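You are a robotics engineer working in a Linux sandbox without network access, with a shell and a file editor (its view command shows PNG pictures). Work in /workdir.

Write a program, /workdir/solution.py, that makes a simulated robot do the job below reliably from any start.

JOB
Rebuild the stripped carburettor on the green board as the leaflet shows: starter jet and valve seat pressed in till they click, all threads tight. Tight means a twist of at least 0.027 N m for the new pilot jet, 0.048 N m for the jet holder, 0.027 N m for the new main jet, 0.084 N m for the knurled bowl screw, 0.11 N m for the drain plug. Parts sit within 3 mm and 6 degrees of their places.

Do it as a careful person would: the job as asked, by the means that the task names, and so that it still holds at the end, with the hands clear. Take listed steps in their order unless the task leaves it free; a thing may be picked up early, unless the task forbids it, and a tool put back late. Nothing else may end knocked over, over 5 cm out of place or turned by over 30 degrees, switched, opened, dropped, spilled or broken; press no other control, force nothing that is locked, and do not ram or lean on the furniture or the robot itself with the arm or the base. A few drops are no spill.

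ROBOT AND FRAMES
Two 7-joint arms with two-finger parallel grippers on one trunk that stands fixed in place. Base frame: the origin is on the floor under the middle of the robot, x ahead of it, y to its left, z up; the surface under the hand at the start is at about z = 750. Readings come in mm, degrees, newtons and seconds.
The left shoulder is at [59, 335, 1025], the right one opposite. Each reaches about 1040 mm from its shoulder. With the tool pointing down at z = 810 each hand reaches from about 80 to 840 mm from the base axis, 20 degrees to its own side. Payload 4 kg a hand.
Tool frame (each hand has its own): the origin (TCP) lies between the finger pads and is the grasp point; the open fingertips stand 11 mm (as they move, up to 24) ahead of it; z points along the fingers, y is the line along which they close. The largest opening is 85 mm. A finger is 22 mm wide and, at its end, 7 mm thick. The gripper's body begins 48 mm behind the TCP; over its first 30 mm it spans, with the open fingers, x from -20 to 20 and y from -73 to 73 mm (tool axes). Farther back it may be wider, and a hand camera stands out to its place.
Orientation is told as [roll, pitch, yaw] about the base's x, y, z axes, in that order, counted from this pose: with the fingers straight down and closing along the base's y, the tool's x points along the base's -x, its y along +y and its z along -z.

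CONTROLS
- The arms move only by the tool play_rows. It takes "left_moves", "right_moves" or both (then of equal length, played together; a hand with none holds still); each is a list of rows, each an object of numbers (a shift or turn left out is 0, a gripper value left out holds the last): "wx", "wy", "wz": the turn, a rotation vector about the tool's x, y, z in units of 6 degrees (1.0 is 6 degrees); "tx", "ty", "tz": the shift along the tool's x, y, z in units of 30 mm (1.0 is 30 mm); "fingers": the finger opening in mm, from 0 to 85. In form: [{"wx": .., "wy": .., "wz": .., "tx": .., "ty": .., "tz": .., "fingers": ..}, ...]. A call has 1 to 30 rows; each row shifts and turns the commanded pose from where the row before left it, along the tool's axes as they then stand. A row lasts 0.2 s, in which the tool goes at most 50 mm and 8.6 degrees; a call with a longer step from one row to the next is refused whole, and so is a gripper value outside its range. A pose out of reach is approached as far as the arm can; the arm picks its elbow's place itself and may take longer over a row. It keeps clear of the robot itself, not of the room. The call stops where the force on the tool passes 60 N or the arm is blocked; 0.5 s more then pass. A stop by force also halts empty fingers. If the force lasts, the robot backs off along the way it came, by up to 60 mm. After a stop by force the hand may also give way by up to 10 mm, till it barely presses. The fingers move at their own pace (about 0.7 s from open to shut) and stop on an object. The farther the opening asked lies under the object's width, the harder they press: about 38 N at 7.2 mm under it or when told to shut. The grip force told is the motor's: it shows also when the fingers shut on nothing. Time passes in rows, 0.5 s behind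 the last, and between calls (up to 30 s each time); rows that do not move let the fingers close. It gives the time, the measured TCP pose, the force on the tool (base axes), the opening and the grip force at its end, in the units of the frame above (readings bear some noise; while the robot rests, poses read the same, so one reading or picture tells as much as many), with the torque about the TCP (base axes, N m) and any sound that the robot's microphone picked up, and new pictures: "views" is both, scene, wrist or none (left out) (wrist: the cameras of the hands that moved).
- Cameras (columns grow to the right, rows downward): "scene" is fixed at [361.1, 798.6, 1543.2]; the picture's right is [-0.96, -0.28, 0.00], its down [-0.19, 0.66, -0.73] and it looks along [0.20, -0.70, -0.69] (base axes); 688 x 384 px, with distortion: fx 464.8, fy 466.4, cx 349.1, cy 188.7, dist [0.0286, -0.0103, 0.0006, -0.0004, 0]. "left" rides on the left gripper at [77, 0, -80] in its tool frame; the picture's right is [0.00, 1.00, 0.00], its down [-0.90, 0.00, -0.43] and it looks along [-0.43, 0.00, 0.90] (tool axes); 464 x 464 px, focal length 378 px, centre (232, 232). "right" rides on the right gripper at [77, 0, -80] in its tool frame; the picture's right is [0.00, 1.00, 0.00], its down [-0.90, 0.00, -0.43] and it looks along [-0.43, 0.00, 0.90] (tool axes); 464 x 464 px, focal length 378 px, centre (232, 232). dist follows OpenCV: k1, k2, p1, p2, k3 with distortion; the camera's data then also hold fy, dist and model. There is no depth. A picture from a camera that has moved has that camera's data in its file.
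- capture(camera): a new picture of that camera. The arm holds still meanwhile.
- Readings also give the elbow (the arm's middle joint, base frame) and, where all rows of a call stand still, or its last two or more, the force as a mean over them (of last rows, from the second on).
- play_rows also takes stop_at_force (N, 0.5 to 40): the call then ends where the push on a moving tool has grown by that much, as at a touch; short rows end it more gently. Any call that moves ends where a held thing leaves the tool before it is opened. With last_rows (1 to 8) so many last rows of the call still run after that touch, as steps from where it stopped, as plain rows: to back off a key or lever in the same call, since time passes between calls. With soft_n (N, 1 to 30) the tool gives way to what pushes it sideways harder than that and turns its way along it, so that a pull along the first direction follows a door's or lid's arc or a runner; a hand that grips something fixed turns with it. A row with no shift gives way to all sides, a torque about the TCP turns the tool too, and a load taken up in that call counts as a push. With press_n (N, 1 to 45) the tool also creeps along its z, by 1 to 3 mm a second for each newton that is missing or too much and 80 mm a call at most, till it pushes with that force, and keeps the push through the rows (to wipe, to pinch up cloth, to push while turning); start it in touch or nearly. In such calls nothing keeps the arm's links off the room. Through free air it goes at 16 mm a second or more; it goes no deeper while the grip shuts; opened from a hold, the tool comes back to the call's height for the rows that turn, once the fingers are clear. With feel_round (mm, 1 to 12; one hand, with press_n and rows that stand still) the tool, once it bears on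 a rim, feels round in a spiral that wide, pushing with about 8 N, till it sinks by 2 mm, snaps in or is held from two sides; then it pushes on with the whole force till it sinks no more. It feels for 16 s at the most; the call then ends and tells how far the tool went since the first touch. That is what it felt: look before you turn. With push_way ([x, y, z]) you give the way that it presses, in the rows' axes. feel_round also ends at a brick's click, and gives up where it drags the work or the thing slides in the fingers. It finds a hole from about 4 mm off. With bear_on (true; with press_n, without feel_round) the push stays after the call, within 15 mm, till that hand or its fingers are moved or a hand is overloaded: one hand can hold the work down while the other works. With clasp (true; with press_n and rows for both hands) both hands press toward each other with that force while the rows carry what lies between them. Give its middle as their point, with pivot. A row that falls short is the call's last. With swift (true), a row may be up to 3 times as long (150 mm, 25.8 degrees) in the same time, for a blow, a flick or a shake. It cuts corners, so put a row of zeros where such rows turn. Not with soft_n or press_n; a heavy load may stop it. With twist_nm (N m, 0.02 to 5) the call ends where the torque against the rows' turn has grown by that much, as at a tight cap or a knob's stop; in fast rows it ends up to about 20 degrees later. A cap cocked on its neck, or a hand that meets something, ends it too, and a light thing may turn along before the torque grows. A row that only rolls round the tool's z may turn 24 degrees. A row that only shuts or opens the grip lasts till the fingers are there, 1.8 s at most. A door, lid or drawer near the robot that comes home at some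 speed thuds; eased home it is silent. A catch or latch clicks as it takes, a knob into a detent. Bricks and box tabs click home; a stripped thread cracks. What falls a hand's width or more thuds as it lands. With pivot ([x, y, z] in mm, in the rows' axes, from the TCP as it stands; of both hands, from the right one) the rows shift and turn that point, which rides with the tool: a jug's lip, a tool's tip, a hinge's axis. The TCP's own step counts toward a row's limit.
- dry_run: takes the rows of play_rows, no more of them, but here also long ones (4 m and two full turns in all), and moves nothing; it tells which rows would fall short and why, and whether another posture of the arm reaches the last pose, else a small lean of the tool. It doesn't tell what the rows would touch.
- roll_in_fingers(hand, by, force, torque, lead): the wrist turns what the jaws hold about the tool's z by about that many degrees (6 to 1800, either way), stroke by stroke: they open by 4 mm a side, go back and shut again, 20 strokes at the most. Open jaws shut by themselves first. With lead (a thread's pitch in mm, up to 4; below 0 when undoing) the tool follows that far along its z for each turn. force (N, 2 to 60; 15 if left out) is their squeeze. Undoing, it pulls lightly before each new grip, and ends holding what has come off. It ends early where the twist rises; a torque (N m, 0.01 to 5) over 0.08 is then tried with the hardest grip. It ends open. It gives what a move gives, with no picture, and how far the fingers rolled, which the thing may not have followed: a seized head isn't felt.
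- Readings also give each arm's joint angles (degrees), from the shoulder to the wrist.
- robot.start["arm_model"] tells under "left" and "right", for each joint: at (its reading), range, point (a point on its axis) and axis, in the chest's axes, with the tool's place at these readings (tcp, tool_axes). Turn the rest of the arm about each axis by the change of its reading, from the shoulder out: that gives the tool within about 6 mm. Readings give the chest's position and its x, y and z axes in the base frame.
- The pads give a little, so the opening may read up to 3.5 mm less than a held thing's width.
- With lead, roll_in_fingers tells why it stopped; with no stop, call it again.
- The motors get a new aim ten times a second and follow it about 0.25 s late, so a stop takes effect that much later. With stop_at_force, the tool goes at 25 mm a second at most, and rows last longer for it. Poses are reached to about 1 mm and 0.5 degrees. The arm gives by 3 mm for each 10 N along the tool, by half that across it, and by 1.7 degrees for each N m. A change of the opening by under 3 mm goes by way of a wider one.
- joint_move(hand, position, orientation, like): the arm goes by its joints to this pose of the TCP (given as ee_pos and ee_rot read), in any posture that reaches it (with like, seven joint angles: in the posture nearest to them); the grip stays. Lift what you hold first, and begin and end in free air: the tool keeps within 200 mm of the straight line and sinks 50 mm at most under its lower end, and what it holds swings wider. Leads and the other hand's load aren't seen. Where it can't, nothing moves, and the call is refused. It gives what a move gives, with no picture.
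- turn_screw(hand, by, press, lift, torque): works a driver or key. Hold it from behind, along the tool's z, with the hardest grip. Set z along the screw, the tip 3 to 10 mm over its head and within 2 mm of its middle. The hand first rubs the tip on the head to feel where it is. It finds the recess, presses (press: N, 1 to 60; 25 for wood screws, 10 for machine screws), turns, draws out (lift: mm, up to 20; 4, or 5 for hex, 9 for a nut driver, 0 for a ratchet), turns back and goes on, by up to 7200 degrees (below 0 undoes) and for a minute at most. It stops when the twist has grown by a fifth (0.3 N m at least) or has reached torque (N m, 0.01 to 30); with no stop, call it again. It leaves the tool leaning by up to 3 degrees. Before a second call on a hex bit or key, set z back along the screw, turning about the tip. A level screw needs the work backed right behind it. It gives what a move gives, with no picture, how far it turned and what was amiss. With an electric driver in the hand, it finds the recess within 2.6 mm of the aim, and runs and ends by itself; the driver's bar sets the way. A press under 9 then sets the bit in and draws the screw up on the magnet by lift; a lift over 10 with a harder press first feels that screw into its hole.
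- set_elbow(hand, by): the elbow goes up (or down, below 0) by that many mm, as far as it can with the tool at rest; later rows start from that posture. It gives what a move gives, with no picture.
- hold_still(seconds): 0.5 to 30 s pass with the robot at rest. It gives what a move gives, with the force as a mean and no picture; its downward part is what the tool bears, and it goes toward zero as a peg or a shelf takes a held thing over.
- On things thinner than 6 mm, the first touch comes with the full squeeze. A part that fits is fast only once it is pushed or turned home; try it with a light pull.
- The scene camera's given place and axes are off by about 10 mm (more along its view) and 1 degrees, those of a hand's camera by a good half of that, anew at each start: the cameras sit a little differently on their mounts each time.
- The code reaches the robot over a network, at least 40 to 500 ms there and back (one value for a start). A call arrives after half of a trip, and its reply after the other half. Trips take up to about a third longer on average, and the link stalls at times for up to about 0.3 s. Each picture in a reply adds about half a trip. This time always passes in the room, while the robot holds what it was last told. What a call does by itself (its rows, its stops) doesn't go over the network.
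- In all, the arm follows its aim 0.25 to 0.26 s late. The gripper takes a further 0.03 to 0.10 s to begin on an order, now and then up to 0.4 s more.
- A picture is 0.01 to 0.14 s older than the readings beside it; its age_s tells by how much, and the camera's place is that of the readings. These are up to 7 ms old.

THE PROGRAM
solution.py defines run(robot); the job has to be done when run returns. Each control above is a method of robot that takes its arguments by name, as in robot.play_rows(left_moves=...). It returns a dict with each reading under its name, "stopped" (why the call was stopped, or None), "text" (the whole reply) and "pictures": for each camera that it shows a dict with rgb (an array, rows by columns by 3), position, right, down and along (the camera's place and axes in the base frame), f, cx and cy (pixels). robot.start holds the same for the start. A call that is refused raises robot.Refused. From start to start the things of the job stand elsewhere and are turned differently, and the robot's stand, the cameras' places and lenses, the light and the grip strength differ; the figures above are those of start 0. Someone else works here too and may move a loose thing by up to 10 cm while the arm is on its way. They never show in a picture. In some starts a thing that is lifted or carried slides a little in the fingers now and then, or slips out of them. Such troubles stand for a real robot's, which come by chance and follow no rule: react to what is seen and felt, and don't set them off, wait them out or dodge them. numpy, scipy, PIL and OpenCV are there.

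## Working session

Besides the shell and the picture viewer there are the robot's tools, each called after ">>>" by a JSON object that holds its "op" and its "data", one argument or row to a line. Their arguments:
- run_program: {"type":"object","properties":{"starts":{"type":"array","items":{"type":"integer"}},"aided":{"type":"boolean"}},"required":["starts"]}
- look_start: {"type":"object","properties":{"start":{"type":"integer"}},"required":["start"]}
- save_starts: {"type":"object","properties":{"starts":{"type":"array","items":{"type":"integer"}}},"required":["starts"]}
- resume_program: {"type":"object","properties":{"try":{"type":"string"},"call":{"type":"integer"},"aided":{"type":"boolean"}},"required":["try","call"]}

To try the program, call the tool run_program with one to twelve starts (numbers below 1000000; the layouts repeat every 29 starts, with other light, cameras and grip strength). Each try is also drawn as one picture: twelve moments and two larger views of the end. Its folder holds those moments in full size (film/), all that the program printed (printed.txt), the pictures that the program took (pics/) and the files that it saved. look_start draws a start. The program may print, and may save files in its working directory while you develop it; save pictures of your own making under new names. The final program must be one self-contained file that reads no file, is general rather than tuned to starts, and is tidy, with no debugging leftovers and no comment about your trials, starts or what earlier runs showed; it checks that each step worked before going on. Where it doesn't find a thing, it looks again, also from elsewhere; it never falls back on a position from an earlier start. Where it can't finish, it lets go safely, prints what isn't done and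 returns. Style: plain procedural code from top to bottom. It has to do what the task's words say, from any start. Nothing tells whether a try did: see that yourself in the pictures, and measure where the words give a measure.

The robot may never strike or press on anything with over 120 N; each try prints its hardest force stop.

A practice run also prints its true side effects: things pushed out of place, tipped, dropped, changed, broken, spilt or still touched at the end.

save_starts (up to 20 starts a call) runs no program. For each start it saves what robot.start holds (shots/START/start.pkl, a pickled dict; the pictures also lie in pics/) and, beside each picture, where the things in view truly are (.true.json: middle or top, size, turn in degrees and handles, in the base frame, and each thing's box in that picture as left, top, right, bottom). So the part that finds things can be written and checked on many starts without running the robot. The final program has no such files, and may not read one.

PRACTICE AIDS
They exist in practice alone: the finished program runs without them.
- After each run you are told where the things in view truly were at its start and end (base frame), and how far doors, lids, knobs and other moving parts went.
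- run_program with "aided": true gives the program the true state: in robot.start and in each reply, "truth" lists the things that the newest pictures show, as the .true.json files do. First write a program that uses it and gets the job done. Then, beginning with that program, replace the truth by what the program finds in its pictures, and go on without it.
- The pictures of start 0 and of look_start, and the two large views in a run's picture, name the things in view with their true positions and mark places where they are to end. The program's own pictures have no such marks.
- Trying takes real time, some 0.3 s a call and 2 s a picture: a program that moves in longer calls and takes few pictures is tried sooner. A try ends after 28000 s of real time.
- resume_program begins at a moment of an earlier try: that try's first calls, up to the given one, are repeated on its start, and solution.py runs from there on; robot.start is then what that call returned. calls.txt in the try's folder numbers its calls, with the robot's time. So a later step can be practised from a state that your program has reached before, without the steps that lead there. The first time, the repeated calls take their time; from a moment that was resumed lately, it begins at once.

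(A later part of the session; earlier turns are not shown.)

View /tmp/a.png

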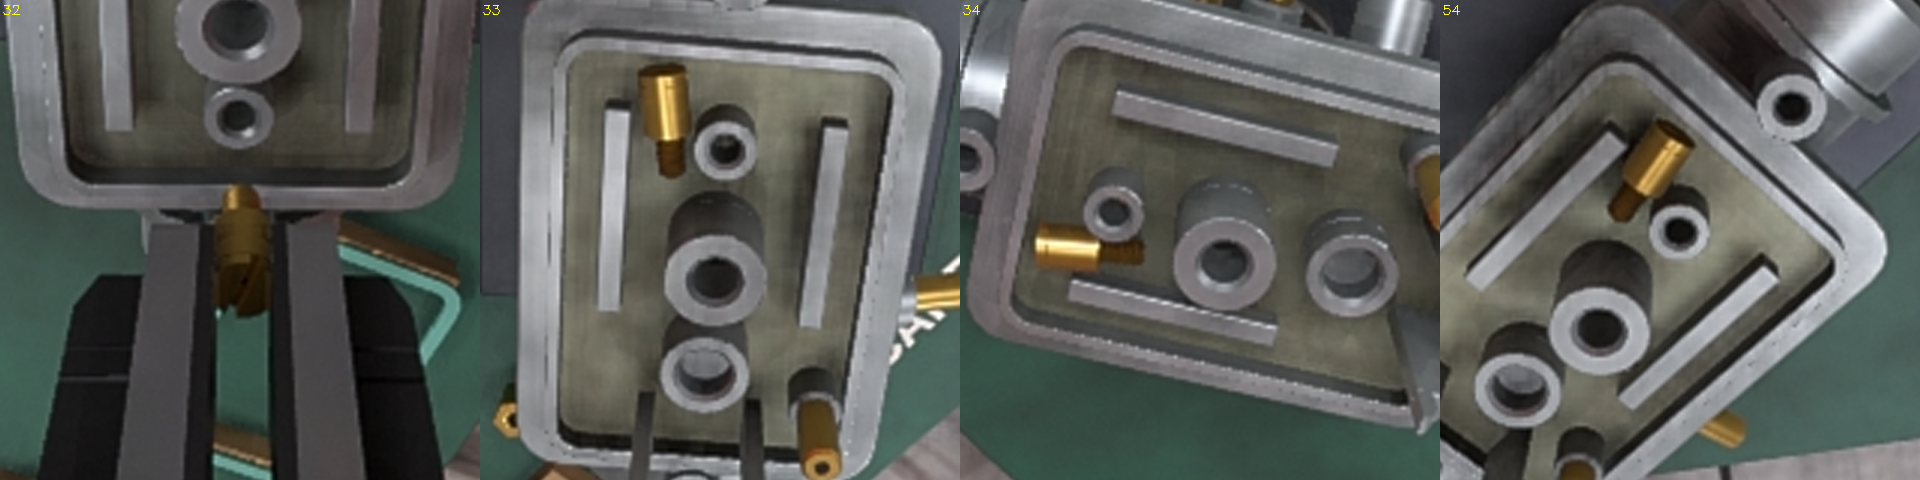

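```bash
cd /workdir && for s in 332 338 343 347 333 320; do echo "== $s"; W=190 ./lg $s | grep -B3 -A7 "STOP" ; done
```

```text
== 332
1546.4 body #127 d [0.3 0.3 -0.1] 0.3 m 0.60 0.57
1552.2 advance False foot [-0.1 -0.8 50.6] F [-0.5 0.4 2.1]
1552.2 release foot [-0.1 -0.8 50.6] [-0.5 0.4 2.1]
1555.7 STOP stopped in row 1 (right hand): the held thing left the tool; the commanded pose is now the measured one
1555.7 PRINT Trouble with the copper washer: stopped in row 1 (right hand): the held thing left the tool; the commanded pose is now the measured one.
1563.7 body #129 d [0. -0.2 0.] -0.2 m 0.59 0.58
1569.2 body #131 d [-0.2 -0.2 -0.1] 0.0 m 0.61 0.61
1569.2 seen #131 copper washer merit 0.80 miss [0.4 -0.2 0.4] tilt 0.9 yaw -0 true miss [0.5 -0.4 1.3] T0
1575.8 inspect #133 drain plug -> drain plug 0.62 [534.3 64.9 771.1] | true (([534., 65., 771.]), 0, -29.0)
1578.1 TAKE drain plug right hover 0.57 cost 2.7 lean 0 u 48 grip [0. 0. 34.9] 
1584.8 grip #135 d [-0.7 -0. -0.] tilt 0.0 m 0.60 w 14.0 g 33 true-est [0.6 0.6 -0.9] T0
== 338
 899.8 inspect #77 jet baffle -> jet baffle 0.71 [545.6 283.7 768.4]; drain plug 0.42 [544.3 283.1 771.] | true (([546., 284., 768.]), 0, -94.0)
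 905.6 TAKE jet baffle left hover 0.74 cost 3.3 lean 0 u 21 grip [0. 0. 30.4] 
 910.5 grip #79 d [-0.4 0.1 -0.1] tilt 0.0 m 0.71 w 17.0 g 43 true-est [0.1 -0.4 0.5] T0
 912.6 STOP stopped in row 3 (left hand): the held thing left the tool; the commanded pose is now the measured one
 912.6 PRINT Trouble with the jet baffle: stopped in row 3 (left hand): the held thing left the tool; the commanded pose is now the measured one.
 922.5 body #81 d [0.1 -0.4 -0.2] -0.1 m 0.52 0.52
 962.8 survey (260, None) 16
 962.8 search #97 jet baffle 0.74 [546.7 281.9 768.1]
 975.0 inspect #99 jet baffle -> jet baffle 0.77 [547.3 282.4 768.8]; drain plug 0.42 [545.8 281.4 771.] | true (([547., 283., 768.]), 0, -96.0)
 978.4 TAKE jet baffle left hover 0.85 cost 3.1 lean 0 u 171 grip [0. 0. 30.4] 
 983.2 grip #101 d [0.1 0. 0.] tilt 0.0 m 0.78 w 17.1 g 43 true-est [-0.3 -0.1 0.8] T0
--
1096.7 inspect #121 float bowl -> float bowl 0.54 [674.6 -292.5 774.1]; float bowl 0.52 [674.8 -292.5 774.9] | true (([674., -292., 774.]), 0, 177.0)
1104.0 TAKE float bowl right hover 0.49 cost 3.0 lean 0 u 173 grip [0. 0. 39.3] 
1109.9 grip #123 d [-0.8 -0.1 0.5] tilt 0.3 m 0.46 w 58.0 g 42 true-est [0.2 0.5 -0.3] T0
1112.0 STOP stopped in row 3 (right hand): the held thing left the tool; the commanded pose is now the measured one
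1112.0 PRINT Trouble with the float bowl: stopped in row 3 (right hand): the held thing left the tool; the commanded pose is now the measured one.
1121.9 body #125 d [-0.2 0.2 0.] 0.2 m 0.36 0.33
1168.1 survey (260, None) 16
1168.1 search #141 float bowl 0.46 [672.8 -292.2 774.]
1190.7 inspect #143 float bowl -> float bowl 0.52 [672.5 -292.1 773.5]; float bowl 0.48 [672.5 -292. 773.7] | true (([673., -292., 774.]), 0, -178.0)
1198.3 TAKE float bowl right hover 0.56 cost 4.2 lean 10 u 178 grip [-3.5 0. 39.4] 
1205.1 grip #145 d [-0.2 -0.1 -0.2] tilt 0.5 m 0.56 w 57.7 g 42 true-est [0.6 -0.2 -0.2] T0
== 343
 123.0 TAKE starter jet left hover 0.71 cost 3.1 lean 0 u 188 grip [6. 0. 36.4] 
 129.8 grip #24 d [0.1 0.1 -0.] tilt 0.0 m 0.60 w 6.4 g 41 true-est [-0.4 -0.1 -0.7] T1
 134.8 HEARD thud
 134.8 STOP stopped in row 8 (left hand): the held thing left the tool; the commanded pose is now the measured one
 134.8 PRINT Trouble with the starter jet: stopped in row 8 (left hand): the held thing left the tool; the commanded pose is now the measured one.
 143.6 body #26 d [0. -0.2 -0.3] -0.0 m 0.56 0.55
 189.0 survey (260, None) 16
 189.0 search #42 starter jet 0.51 [432.6 250. 772.2]
 204.6 inspect #44 starter jet -> starter jet 0.61 [433.7 249.6 772.2]; pilot jet 0.39 [433.6 250. 769.7]; float needle 0.30 [433.6 250.6 770.] | true (([433., 250., 772.]), 0, -53.0)
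 207.2 TAKE starter jet left hover 0.72 cost 2.7 lean 0 u 163 grip [-6. 0. 36.4] 
 215.1 grip #46 d [-1.3 -0.3 -0.] tilt 0.0 m 0.66 w 6.2 g 40 true-est [0.4 -0. -0.8] T1
== 347
 574.6 inspect #71 valve seat -> valve seat 0.52 [701.3 321.1 755.5] T92 | true (([701., 321., 755.]), 90, -141.0)
 580.4 TAKE valve seat left hover 0.47 cost 7.6 lean 52 u 108 grip [1.8 0. 33.5] -> relay [530.7 174.5 763.]
 587.2 grip #73 d [-0.6 0.2 0.1] tilt 0.0 m 0.60 w 10.7 g 38 true-est [0.9 0.5 -0.5] T90
 596.0 STOP stopped in row 1 (left hand): the held thing left the tool; the commanded pose is now the measured one
 596.0 advance True foot [531.4 174.1 787.8] F [0.4 1.4 -0.2]
 596.0 release foot [-137.9 -70.4 -78.] [0.4 1.4 -0.2]
 602.6 inspect #75 valve seat -> | true (([519., 162., 768.]), 90, -48.0)
 619.3 survey (260, ([531.3, 174.2, 794.8])) 6
 619.3 search #81 valve seat 0.47 [518.6 162. 766.8] T90
 625.1 inspect #83 valve seat -> valve seat 0.41 [518.7 161.2 767.9] T93 | true (([519., 162., 768.]), 90, -48.0)
 633.5 TAKE valve seat left hover 0.61 cost 5.8 lean 63 u 103 grip [1.5 0. 32.8] -> relay [530.7 174.5 763.]
--
1434.7 inspect #158 copper washer -> copper washer 1.08 [641. -216.8 772.8] | true (([641., -217., 772.]), 0, -92.0)
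1436.4 TAKE copper washer right hover 0.82 cost 4.3 lean 0 u 167 grip [0. 0. 23.1] 
1442.5 grip #160 d [0.7 -0. 0.2] tilt 0.0 m 0.75 w 16.7 g 38 true-est [-0.7 0.5 0.6] T0
1443.9 STOP stopped in row 1 (right hand): the held thing left the tool; the commanded pose is now the measured one
1443.9 PRINT Trouble with the copper washer: stopped in row 1 (right hand): the held thing left the tool; the commanded pose is now the measured one.
1452.8 body #162 d [-0.5 -0.4 -0.2] -0.1 m 0.45 0.49
1497.1 survey (260, None) 16
1497.1 search #178 copper washer 0.73 [641.3 -187.4 763.2]
1509.8 inspect #180 copper washer -> copper washer 0.81 [641.2 -186.7 762.8] | true (([641., -187., 763.]), 180, 86.0)
1518.6 TAKE copper washer right hover 0.90 cost 7.8 lean 0 u 196 grip [0. 0. 25.6] -> relay [523.2 -110.4 763.]
1525.5 PRINT Trouble with the copper washer: the fingers did not get it.
== 333
1277.5 inspect #159 twin float -> twin float 0.67 [600.6 301.9 762.2] | true (([600., 302., 762.]), 0, -177.0)
1283.4 TAKE twin float left hover 0.63 cost 3.7 lean 0 u 186 grip [8. 0. 29.9] 
1290.9 grip #161 d [-0.7 -0.1 -0.1] tilt 1.7 m 0.61 w 44.5 g 30 true-est [-0.3 -0.4 0.3] T0
1293.2 STOP stopped in row 4 (left hand): the held thing left the tool; the commanded pose is now the measured one
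1293.2 PRINT Trouble with the twin float: stopped in row 4 (left hand): the held thing left the tool; the commanded pose is now the measured one.
1302.4 body #163 d [-0.1 -0.1 0.] 0.0 m 0.66 0.65
1308.7 inspect #165 twin float -> | true (([602., 303., 762.]), 0, -177.0)
1346.2 survey (260, None) 16
1346.2 search #181 twin float 0.61 [602.5 303.3 762.4]
1363.8 inspect #183 twin float -> twin float 0.65 [602.2 303. 762.1] | true (([602., 303., 762.]), 0, -177.0)
1366.6 TAKE twin float left hover 0.65 cost 3.3 lean 0 u 186 grip [8. 0. 29.9] 
== 320
 873.6 TAKE float needle right hover 0.40 cost 8.5 lean 0 u 154 grip [8. 0. 33.4] -> relay [485.1 20.1 763.]
 881.9 grip #61 d [-0.2 0.2 0.1] tilt 0.0 m 0.40 w 4.7 g 42 true-est [0.3 -0.3 -0.3] T1
 885.3 HEARD thud
 886.4 STOP stopped in row 1 (right hand): the held thing left the tool; the commanded pose is now the measured one
 886.4 PRINT Trouble with the float needle: stopped in row 1 (right hand): the held thing left the tool; the commanded pose is now the measured one.
 896.6 body #63 d [0.2 0.1 0.] 0.0 m 0.63 0.63
 911.0 inspect #65 float needle -> | true (([461., -137., 758.]), 21, 79.0)
 923.2 inspect #67 float needle -> | true (([461., -137., 758.]), 21, 79.0)
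 938.8 inspect #69 float needle -> | true (([461., -137., 758.]), 21, 79.0)
 947.9 inspect #71 float needle -> | true (([461., -137., 758.]), 21, 79.0)
 963.6 inspect #73 float needle -> | true (([461., -137., 758.]), 21, 79.0)
--
1827.0 body #167 d [0.3 -0. 0.1] 0.0 m 0.61 0.61
1834.4 advance False foot [-0.1 0.2 49.7] F [-0.7 0. 2.3]
1834.4 release foot [-0.1 0.2 49.7] [-0.7 0. 2.3]
1837.2 STOP stopped in row 1 (right hand): the held thing left the tool; the commanded pose is now the measured one
1837.2 PRINT Trouble with the copper washer: stopped in row 1 (right hand): the held thing left the tool; the commanded pose is now the measured one.
1845.6 body #169 d [-0.1 -0.3 -0.2] -0.1 m 0.61 0.60
1851.4 body #171 d [0.2 0. -0.] 0.1 m 0.64 0.63
1851.4 seen #171 copper washer merit 0.82 miss [0.1 0.1 -0.1] tilt 0.6 yaw -1 true miss [0.4 0.4 0.8] T0
1860.8 inspect #173 drain plug -> drain plug 0.59 [662. -383. 758.9] | true (([662., -383., 759.]), 0, -83.0)
1863.1 TAKE drain plug right hover 0.65 cost 1.9 lean 0 u 222 grip [0. 0. 34.9] 
1872.3 grip #175 d [-0.8 0.2 0.] tilt 0.0 m 0.77 w 14.0 g 45 true-est [1. 0.5 -0.1] T0
1879.7 HEARD thud
1879.7 STOP stopped in row 14 (right hand): the held thing left the tool; the commanded pose is now the measured one
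1879.7 PRINT Trouble with the drain plug: stopped in row 14 (right hand): the held thing left the tool; the commanded pose is now the measured one.
1889.7 body #177 d [-0.7 0.2 0.] -0.1 m 0.55 0.55
1949.8 survey (260, None) 16
1949.8 search #193 drain plug 0.31 [473.4 -425.4 759.]
1967.2 inspect #195 drain plug -> | true (([640., -219., 780.]), 0, -15.0)
1981.6 inspect #197 drain plug -> | true (([640., -219., 780.]), 0, -15.0)
2036.2 survey (300, None) 16
```

```bash
cd /workdir && W=200 ./lg 328 | awk '$1>50' | head -75
```

```text
== /workdir/runs/028_start328
 60.5 survey (300,) 16
 60.5 body (([665.3, -40.2, 762.7]), -90) 0.53 (([665., -44., 830.]), 0, -90.0)
 60.5 search #18 jet baffle 0.67 [560. -65.5 768.1]; jet holder 0.61 [517.1 -212.1 771.5]; float bowl 0.59 [583.1 -197.1 785.9]; valve seat 0.59 [596.1 272.7 756.6]; twin float 0.56 [715.9 87.9
 60.5 carry body [-40. 40. 0.] 15
 110.0 body #20 d [1.5 0.8 -0.1] -0.5 m 0.56 0.56
 110.0 carried [1.1 -1.3 -0.1] -0.5
 123.5 inspect #22 starter jet -> starter jet 0.67 [737.5 282. 760.5]; float needle 0.30 [737.7 281.7 758.1] | true (([737., 282., 760.]), 0, -135.0)
 126.0 TAKE starter jet left hover 0.69 cost 2.8 lean 0 u 139 grip [6. 0. 36.4] 
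 133.1 grip #24 d [-0.7 -0. -0.1] tilt 0.0 m 0.76 w 5.9 g 35 true-est [0.3 0.6 -0.4] T1
 138.8 grip #25 d [-0. 0. -0.1] tilt 0.0 m 0.72 0.56 0.37 0.37 w 5.9 g 36 true-est [0.1 0.1 0.6] T1
 138.8 body #25 d [0.3 -0.2 0.2] -0.0 m 0.61 0.61
 145.4 HEARD snap
 145.4 advance True foot [-21.9 -18.8 1.2] F [-0.5 0. 0.2]
 145.4 release foot [-21.9 -18.8 1.2] [-0.5 0. 0.2]
 160.2 pressed starter jet 8 True (([-20.1, -25.4, 21.6]), ([-2.4, 0.9, 8.1]))
 164.6 body #27 d [0. 0.5 0.1] -0.0 m 0.64 0.65
 164.6 seen #27 starter jet merit 0.66 miss [-0.1 0.3 -0.6] tilt 0.4 yaw -1 true miss [-0. 0.1 -0.2] T0
 170.6 inspect #29 pilot jet -> pilot jet 0.53 [496.6 256.2 753.2] T91; float needle 0.31 [493.9 255.5 752.2] T98 | true (([497., 256., 754.]), 90, 89.0)
 186.1 TAKE pilot jet right hover 0.68 cost 8.8 lean 61 u 283 grip [2.7 0. 33.5] -> relay [535.1 125.3 763.]
 192.0 grip #31 d [-0.3 -0.1 -0.2] tilt 0.0 m 0.83 w 7.2 g 37 true-est [-1. -0.8 1.] T90
 206.4 advance True foot [534.2 124.4 762.8] F [0. -0.9 0.7]
 206.4 release foot [-145.2 -58.3 -103.1] [0. -0.9 0.7]
 215.8 inspect #33 pilot jet -> pilot jet 0.61 [533.5 124.4 769.8] | true (([534., 125., 769.]), 0, -4.0)
 219.0 TAKE pilot jet right hover 0.69 cost 2.5 lean 0 u 151 grip [-6. 0. 32.9] 
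 225.1 grip #35 d [-0.3 0.4 0.] tilt 0.0 m 0.49 w 7.3 g 37 true-est [0.8 -0.6 -0.2] T1
 231.0 grip #36 d [-0.1 0. 0.2] tilt 0.0 m 0.57 0.56 0.36 0.31 w 7.3 g 36 true-est [0.1 0. 0.2] T1
 231.0 body #36 d [0.1 -0.1 -0.] -0.3 m 0.47 0.47
 237.0 advance False foot [21.4 -0.5 5.9] F [-0.2 -0.4 1.1]
 497.6 strokes True 25(-0.04) 66 66 66 66 66 66 66 67 66 66 66 67 66 66 67(-0.04) 66(0.05) 67 66(-0.04) 66 66 66 67 67 66 67 66 67 66 66 66 66 66 66 9!(0.03) 7!(-0.02) total 2226
 501.9 body #38 d [-0.3 0. -0.2] 0.3 m 0.55 0.56
 501.9 seen #38 pilot jet merit 0.56 miss [-0.1 0. -0.3] tilt 0.6 yaw -3 true miss [0.2 -0.3 -1.2] T0
 515.0 inspect #40 valve seat -> valve seat 0.62 [596.4 273.1 757.1]; main jet 0.40 [597.4 273.5 756.1]; float needle 0.35 [596.3 272.9 758.] | true (([596., 273., 757.]), 0, 85.0)
 520.2 TAKE valve seat left hover 0.65 cost 6.0 lean 0 u 276 grip [-6. 0. 33.9] 
 528.1 grip #42 d [-1. -0.1 -0.] tilt 0.0 m 0.56 w 11.1 g 36 true-est [0.9 0.2 -0.9] T2
 535.9 grip #43 d [-0.4 0.3 -0.7] tilt 0.0 m 0.69 0.38 0.36 0.40 w 11.1 g 37 true-est [0.8 0.1 -0.] T1
 535.9 body #43 d [-0. 0.1 0.2] -0.1 m 0.59 0.59
 542.0 advance True foot [-15. -0.1 9.] F [-0.1 0. 0.8]
 543.0 grip #44 d [-0.6 0. -0.5] tilt 0.0 m 0.74 0.41 0.39 0.28 w 11.1 g 37 true-est [1.3 0.2 -0.1] T1
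 543.0 body #44 d [0.3 -0.3 0.2] 0.1 m 0.63 0.63
 549.4 advance True foot [-15.3 -0.4 8.9] F [0.1 0.2 0.4]
 550.4 grip #45 d [-0.7 0. -0.5] tilt 0.0 m 0.72 0.42 0.41 0.41 w 11.1 g 37 true-est [1.6 0. -0.3] T1
 550.4 body #45 d [-0.1 0.3 0.1] 0.0 m 0.65 0.65
 557.0 advance True foot [-15. 0.3 9.] F [0.4 0.2 0.7]
 557.9 grip #46 d [-0.6 -0. -0.5] tilt 0.0 m 0.70 0.42 0.43 0.39 w 11.1 g 37 true-est [1.7 0.6 -0.7] T1
 557.9 body #46 d [0. 0.2 0.1] 0.0 m 0.63 0.64
 563.2 advance False foot [-15.7 -0.2 8.] F [-0.3 0.1 3.6]
 563.2 release foot [-15.7 -0.2 8.] [-0.3 0.1 3.6]
 577.6 HEARD snap
 578.6 pressed valve seat 8 True (([-9.1, 2. , 18.2]), ([-2.1, 1.7, 7.8]))
 583.9 body #48 d [0.3 -0.1 -0.2] -0.1 m 0.63 0.63
 583.9 seen #48 valve seat merit 0.72 miss [-0. 0. -0.3] tilt 0.6 yaw -1 true miss [-0.5 -0.1 -0.4] T0
 595.4 inspect #50 jet holder -> jet holder 0.62 [517.2 -211.9 771.3] | true (([517., -212., 771.]), 0, -126.0)
 600.2 TAKE jet holder right hover 0.59 cost 2.0 lean 0 u 157 grip [0. 0. 38.4] 
 608.0 grip #52 d [-0.2 0. 0.] tilt 0.0 m 0.67 w 9.9 g 37 true-est [-0.1 0.3 -0.7] T0
 616.4 grip #53 d [-0. -0. 0.1] tilt 0.0 m 0.57 0.59 0.33 0.24 w 9.9 g 36 true-est [0.9 0.4 -0.7] T0
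 616.4 body #53 d [-0.1 -0.2 -0.1] 0.0 m 0.52 0.51
 622.7 advance False foot [4.9 0.1 11.9] F [-2.4 -1.6 1.4]
 718.8 strokes True 230 301 300 301 300 300 300(0.04) 130!(-0.03) 3!(0.03) total 2165
 723.6 body #55 d [0.1 0.1 -0.2] 0.0 m 0.54 0.54
 723.6 seen #55 jet holder merit 0.60 miss [0.2 0. -0.8] tilt 0.0 yaw 16 true miss [0.2 -0.1 0.3] T0
 729.7 inspect #57 main jet -> main jet 0.47 [484.1 -152.8 755.5] T175; main jet 0.36 [486.3 -152.4 756.1] | true (([484., -153., 756.]), 180, -52.0)
 733.8 TAKE main jet right hover 0.49 cost 6.1 lean 5 u 106 grip [-6. 0. 16.4] -> relay [530.2 125.3 774.7]
 740.9 grip #59 d [0.6 0.1 -0.] tilt 0.0 m 0.65 w 8.0 g 37 true-est [-0.5 -0.1 -0.4] T180
 753.6 advance True foot [530.9 125.3 773.] F [0.2 0.7 0.7]
 753.6 release foot [-147.3 -60.9 -92.9] [0.2 0.7 0.7]
 761.6 inspect #61 main jet -> main jet 0.48 [531.2 126.9 765.] T93 | true (([531., 127., 766.]), 90, 89.0)
 777.5 TAKE main jet left hover 0.55 cost 10.2 lean 12 u 28 grip [7.5 0. 22.3] -> relay [532.1 120.1 767.6]
 785.2 grip #63 d [-0.3 0.2 0.] tilt 0.0 m 0.34 w 8.2 g 37 true-est [0.3 -0.1 -1.1] T90
 797.5 advance False foot [532. 119.3 765.6] F [0.2 0.1 -0.1]
 797.5 release foot [-141.2 -61.4 -100.3] [0.2 0.1 -0.1]
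 804.2 inspect #65 main jet -> main jet 0.57 [534.2 125.4 765.6] T87 | true (([534., 125., 766.]), 90, 151.0)
 809.2 TAKE main jet left hover 0.62 cost 7.2 lean 57 u 57 grip [-2.4 -0. 33.3] -> relay [535.1 125.3 763.]
 815.2 PRINT Trouble with the main jet: the fingers did not get it.
 827.7 body #68 d [0.3 0.4 -0.3] -0.1 m 0.62 0.62
```

```bash
cd /workdir; ls; wc -l src/*; cat mk lg; cat src/10_base.py
```

```text
lg
mk
pics
runs
shots
solution.py
src
start0
tools
v
   238 src/10_base.py
   153 src/20_shapes.py
   113 src/25_models.py
   195 src/30_vision.py
    37 src/40_world.py
   251 src/50_search.py
   183 src/60_travel.py
   212 src/70_plan.py
   367 src/80_handle.py
    89 src/dev_collect.py
    86 src/dev_log.py
    38 src/dev_survey.py
   212 src/dev_util.py
    72 src/dev_x.py
    57 src/dev_x2.py
  2303 total
#!/bin/sh
cd /workdir && cat src/[0-9]*.py $(for f in "$@"; do echo src/$f.py; done) > solution.py && python3 -c "import solution"
#!/bin/sh
d=$(ls -d /workdir/runs/*_start$1 | tail -1)
echo "== $d"; cut -c1-${W:-260} $d/log.txt | sed 's/  */ /g; s/\[ /[/g; s/ \]/]/g; s/array//g'
"""Rebuild the stripped carburettor as its leaflet shows. Lengths are in mm, angles in degrees."""
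from functools import cache
from itertools import product

import cv2
import numpy as np
from scipy import ndimage
from scipy.spatial import ConvexHull
from scipy.spatial.transform import Rotation

HANDS = ("left", "right")
SIDE = {"left": 1.0, "right": -1.0}
X, Y, Z = np.eye(3)
TOOL_DOWN = np.diag([-1.0, 1.0, -1.0])
CAMERA_PLACE = np.array([77.0, 0.0, -80.0])
CAMERA_AXES = np.array([[0, 1, 0], [-0.9026, 0, -0.4305], [-0.4305, 0, 0.9026]]).T
UPPER_ARM, FOREARM, WRIST_TO_TCP = 420.0, 315.0, 309.5
ARM_REACH = 724.0
BENCH_Z = 750.0
BOARD_Z = 762.0
SAFE_Z = 938.0

state = {}


class Trouble(Exception):
    """A step did not work."""


# ---------------------------------------------------------------- geometry

def unit(v):
    return np.asarray(v, float) / np.linalg.norm(v)


def turn(vector):
    """The rotation matrix for a rotation vector in degrees."""
    return Rotation.from_rotvec(np.asarray(vector, float), degrees=True).as_matrix()


def turn_of(matrix):
    return Rotation.from_matrix(matrix).as_rotvec(degrees=True)


def align(a, b):
    """The least rotation that takes direction a to direction b."""
    axis = np.cross(a, b)
    size = np.linalg.norm(axis)
    if size < 1e-9:
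        return np.eye(3) if np.dot(a, b) > 0 else turn(180 * unit(np.cross(a, [0.6, 0.8, 0.1])))
    return turn(axis / size * np.degrees(np.arctan2(size, np.dot(a, b))))


def angle_between(a, b):
    return float(np.degrees(np.arccos(np.clip(np.dot(unit(a), unit(b)), -1, 1))))


def heading(v):
    return float(np.degrees(np.arctan2(v[1], v[0])))


def wrap(angle, period=360.0):
    return (angle + period / 2) % period - period / 2


def frame(position=(0, 0, 0), rotation=np.eye(3)):
    pose = np.eye(4)
    pose[:3, :3], pose[:3, 3] = rotation, position
    return pose


def shifted(pose, shift):
    return frame(pose[:3, 3] + shift, pose[:3, :3])


def turned(pose, vector, point):
    """The pose after a turn about this point."""
    rotation = turn(vector)
    return frame(point + rotation @ (pose[:3, 3] - point), rotation @ pose[:3, :3])


def apply(pose, points):
    return np.asarray(points, float) @ pose[:3, :3].T + pose[:3, 3]


def inverse(pose):
    return frame(-pose[:3, :3].T @ pose[:3, 3], pose[:3, :3].T)


def pointing_down(yaw, lean=0.0):
    """Tool axes at this yaw, leaning about the closing axis (above 0 lifts the camera)."""
    return turn(yaw * Z) @ turn(lean * Y) @ TOOL_DOWN


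def yaw_of(pose):
    return heading(pose[:3, 1]) - 90


def fingertip(opening):
    """How far the fingertips stand ahead of the TCP."""
    return float(np.sqrt(57.15 ** 2 - (opening / 2 - 5.5) ** 2) - 32.7)


# ---------------------------------------------------------------- arms

def call(name, **arguments):
    try:
        reply = getattr(state["robot"], name)(**arguments)
    except state["robot"].Refused as refusal:
        raise Trouble(f"{name} was refused: {refusal}") from refusal
    if "left_ee_pos" in reply:
        state["now"] = reply
    state["heard"] += str(reply.get("heard", ""))
    return reply


def tool(hand):
    now = state["now"]
    axes = Rotation.from_euler("xyz", now[hand + "_ee_rot"], degrees=True).as_matrix() @ TOOL_DOWN
    return frame(now[hand + "_ee_pos"], axes)


def opening(hand):
    return state["now"][hand + "_gripper_width"]


def from_shoulder(hand, pose):
    return apply(pose, -WRIST_TO_TCP * Z) - state["shoulder"][hand]


def stretch(hand, pose):
    return float(np.linalg.norm(from_shoulder(hand, pose)))


def nearest_hand(point):
    return min(HANDS, key=lambda hand: np.linalg.norm(point - state["shoulder"][hand]))


def wrist_turn(hand, pose):
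    """The tool's yaw within the wrist's range, 0 to 360: at both ends the camera faces the shoulder."""
    return (yaw_of(pose) - heading(from_shoulder(hand, pose))) % 360


def present_wrist_turn(hand):
    by_joint = 180 - SIDE[hand] * state["now"][hand + "_joint angles"][6]
    return by_joint + wrap(wrist_turn(hand, tool(hand)) - by_joint)


def wrist_bend(hand, pose):
    """With the elbow up: the angle from the forearm to the tool, and how far that bend is out of the arm's plane."""
    way, span = unit(from_shoulder(hand, pose)), stretch(hand, pose)
    along = (UPPER_ARM ** 2 - FOREARM ** 2 + span ** 2) / (2 * span)
    forearm = (span - along) * way - np.sqrt(max(UPPER_ARM ** 2 - along ** 2, 0)) * unit(Z - way[2] * way)
    return angle_between(forearm, pose[:3, 2]), angle_between(np.cross(forearm, pose[:3, 2]), np.cross(Z, way))


def reachable(hand, pose, spare=0.0):
    if not 290 <= stretch(hand, pose) <= ARM_REACH - spare or abs(wrist_turn(hand, pose) - 180) > 168:
        return False
    bend, twist = wrist_bend(hand, pose)
    return pose[2, 2] < -0.99 or (18 < bend < 108 and twist < 100)


def leaned(hand, pose, point=None):
    """The pose, leaned outward about the point (or the TCP) as far as the arm needs to reach it."""
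    point = pose[:3, 3] if point is None else point
    axis = unit(np.cross(point - state["shoulder"][hand], Z))
    for lean in range(46):
        result = turned(pose, lean * axis, point)
        if stretch(hand, result) <= ARM_REACH - 2:
            break
    return result


def row(shift=(0, 0, 0), rotation=(0, 0, 0), fingers=None):
    values = np.r_[np.asarray(shift) / 30, np.asarray(rotation) / 6]
    result = dict(zip(("tx", "ty", "tz", "wx", "wy", "wz"), map(float, values)))
    if fingers is not None:
        result["fingers"] = float(np.clip(fingers, 0, 85))
    return result


def way_through(hand, poses, step):
    """Poses a row apart along straight lines; the tool turns the way that the wrist's range allows."""
    way, wrist = [tool(hand)], present_wrist_turn(hand)
    for end in poses:
        start = way[-1]
        spin = wrap(yaw_of(end) - yaw_of(start))
        wrist += spin - wrap(heading(from_shoulder(hand, end)) - heading(from_shoulder(hand, start)))
        if abs(spin) >= 5:
            spin, wrist = spin + wrist_turn(hand, end) - wrist, wrist_turn(hand, end)
        shift, lean = end[:3, 3] - start[:3, 3], turn_of(align(start[:3, 2], end[:3, 2]))
        roll = wrap(heading(end[:3, 0] @ turn(lean) @ start[:3, :3]) + spin) - spin
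        count = int(max(np.linalg.norm(shift) / step, np.hypot(roll, np.linalg.norm(lean)) / 8.3)) + 1
        way += [frame(start[:3, 3] + s * shift, turn(s * lean) @ start[:3, :3] @ turn(s * roll * Z))
                for s in np.linspace(0, 1, count + 1)[1:]]
    return way


def play(hand, rows, **options):
    """Play the rows. Returns whether they ended at a touch or twist that the options ask for."""
    for first in range(0, len(rows), 30):
        stopped = call("play_rows", **{hand + "_moves": rows[first:first + 30]}, **options)["stopped"]
        if stopped and not options:
            raise Trouble(stopped)
        if stopped:
            return True
    return False


def move(hand, *poses, step=45.0, fingers=None, first=()):
    way = way_through(hand, poses, step)
    steps = [inverse(a) @ b for a, b in zip(way, way[1:])]
    play(hand, [*first] + [row(s[:3, 3], turn_of(s[:3, :3]), fingers) for s in steps])


def settle(hand, goal, tolerance=0.6):
    """Correct the tool's pose till it is at the goal. The joints stick a little, so later corrections are smaller."""
    for share in (1.0, 0.7, 0.5, 0.0):
        miss = inverse(tool(hand)) @ goal
        shift, rotation = miss[:3, 3], turn_of(miss[:3, :3])
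        if max(np.linalg.norm(shift), np.linalg.norm(rotation)) < (tolerance if share else 3):
            return
        share = 1.0 if np.linalg.norm(shift) > 2.5 else share
        move(hand, tool(hand) @ frame(share * shift, turn(share * rotation)))
    if np.linalg.norm(tool(hand)[:3, 3] - goal[:3, 3]) > 3:
        raise Trouble("the arm does not reach its goal")


def set_fingers(hand, gap):
    play(hand, [row(fingers=gap), row()])


def begin(robot):
    chest = np.array(robot.start["chest position"])
    state.update(robot=robot, now=robot.start, heard="", busy=None, held=None, turned=0.0, body=None, fitted={}, guesses=[], empty=[],
                 calibration={}, offsets={hand: [] for hand in HANDS}, mount={hand: np.zeros(6) for hand in HANDS},
                 shoulder={hand: chest + [59.0, 335.0 * SIDE[hand], 0.0] for hand in HANDS})
```

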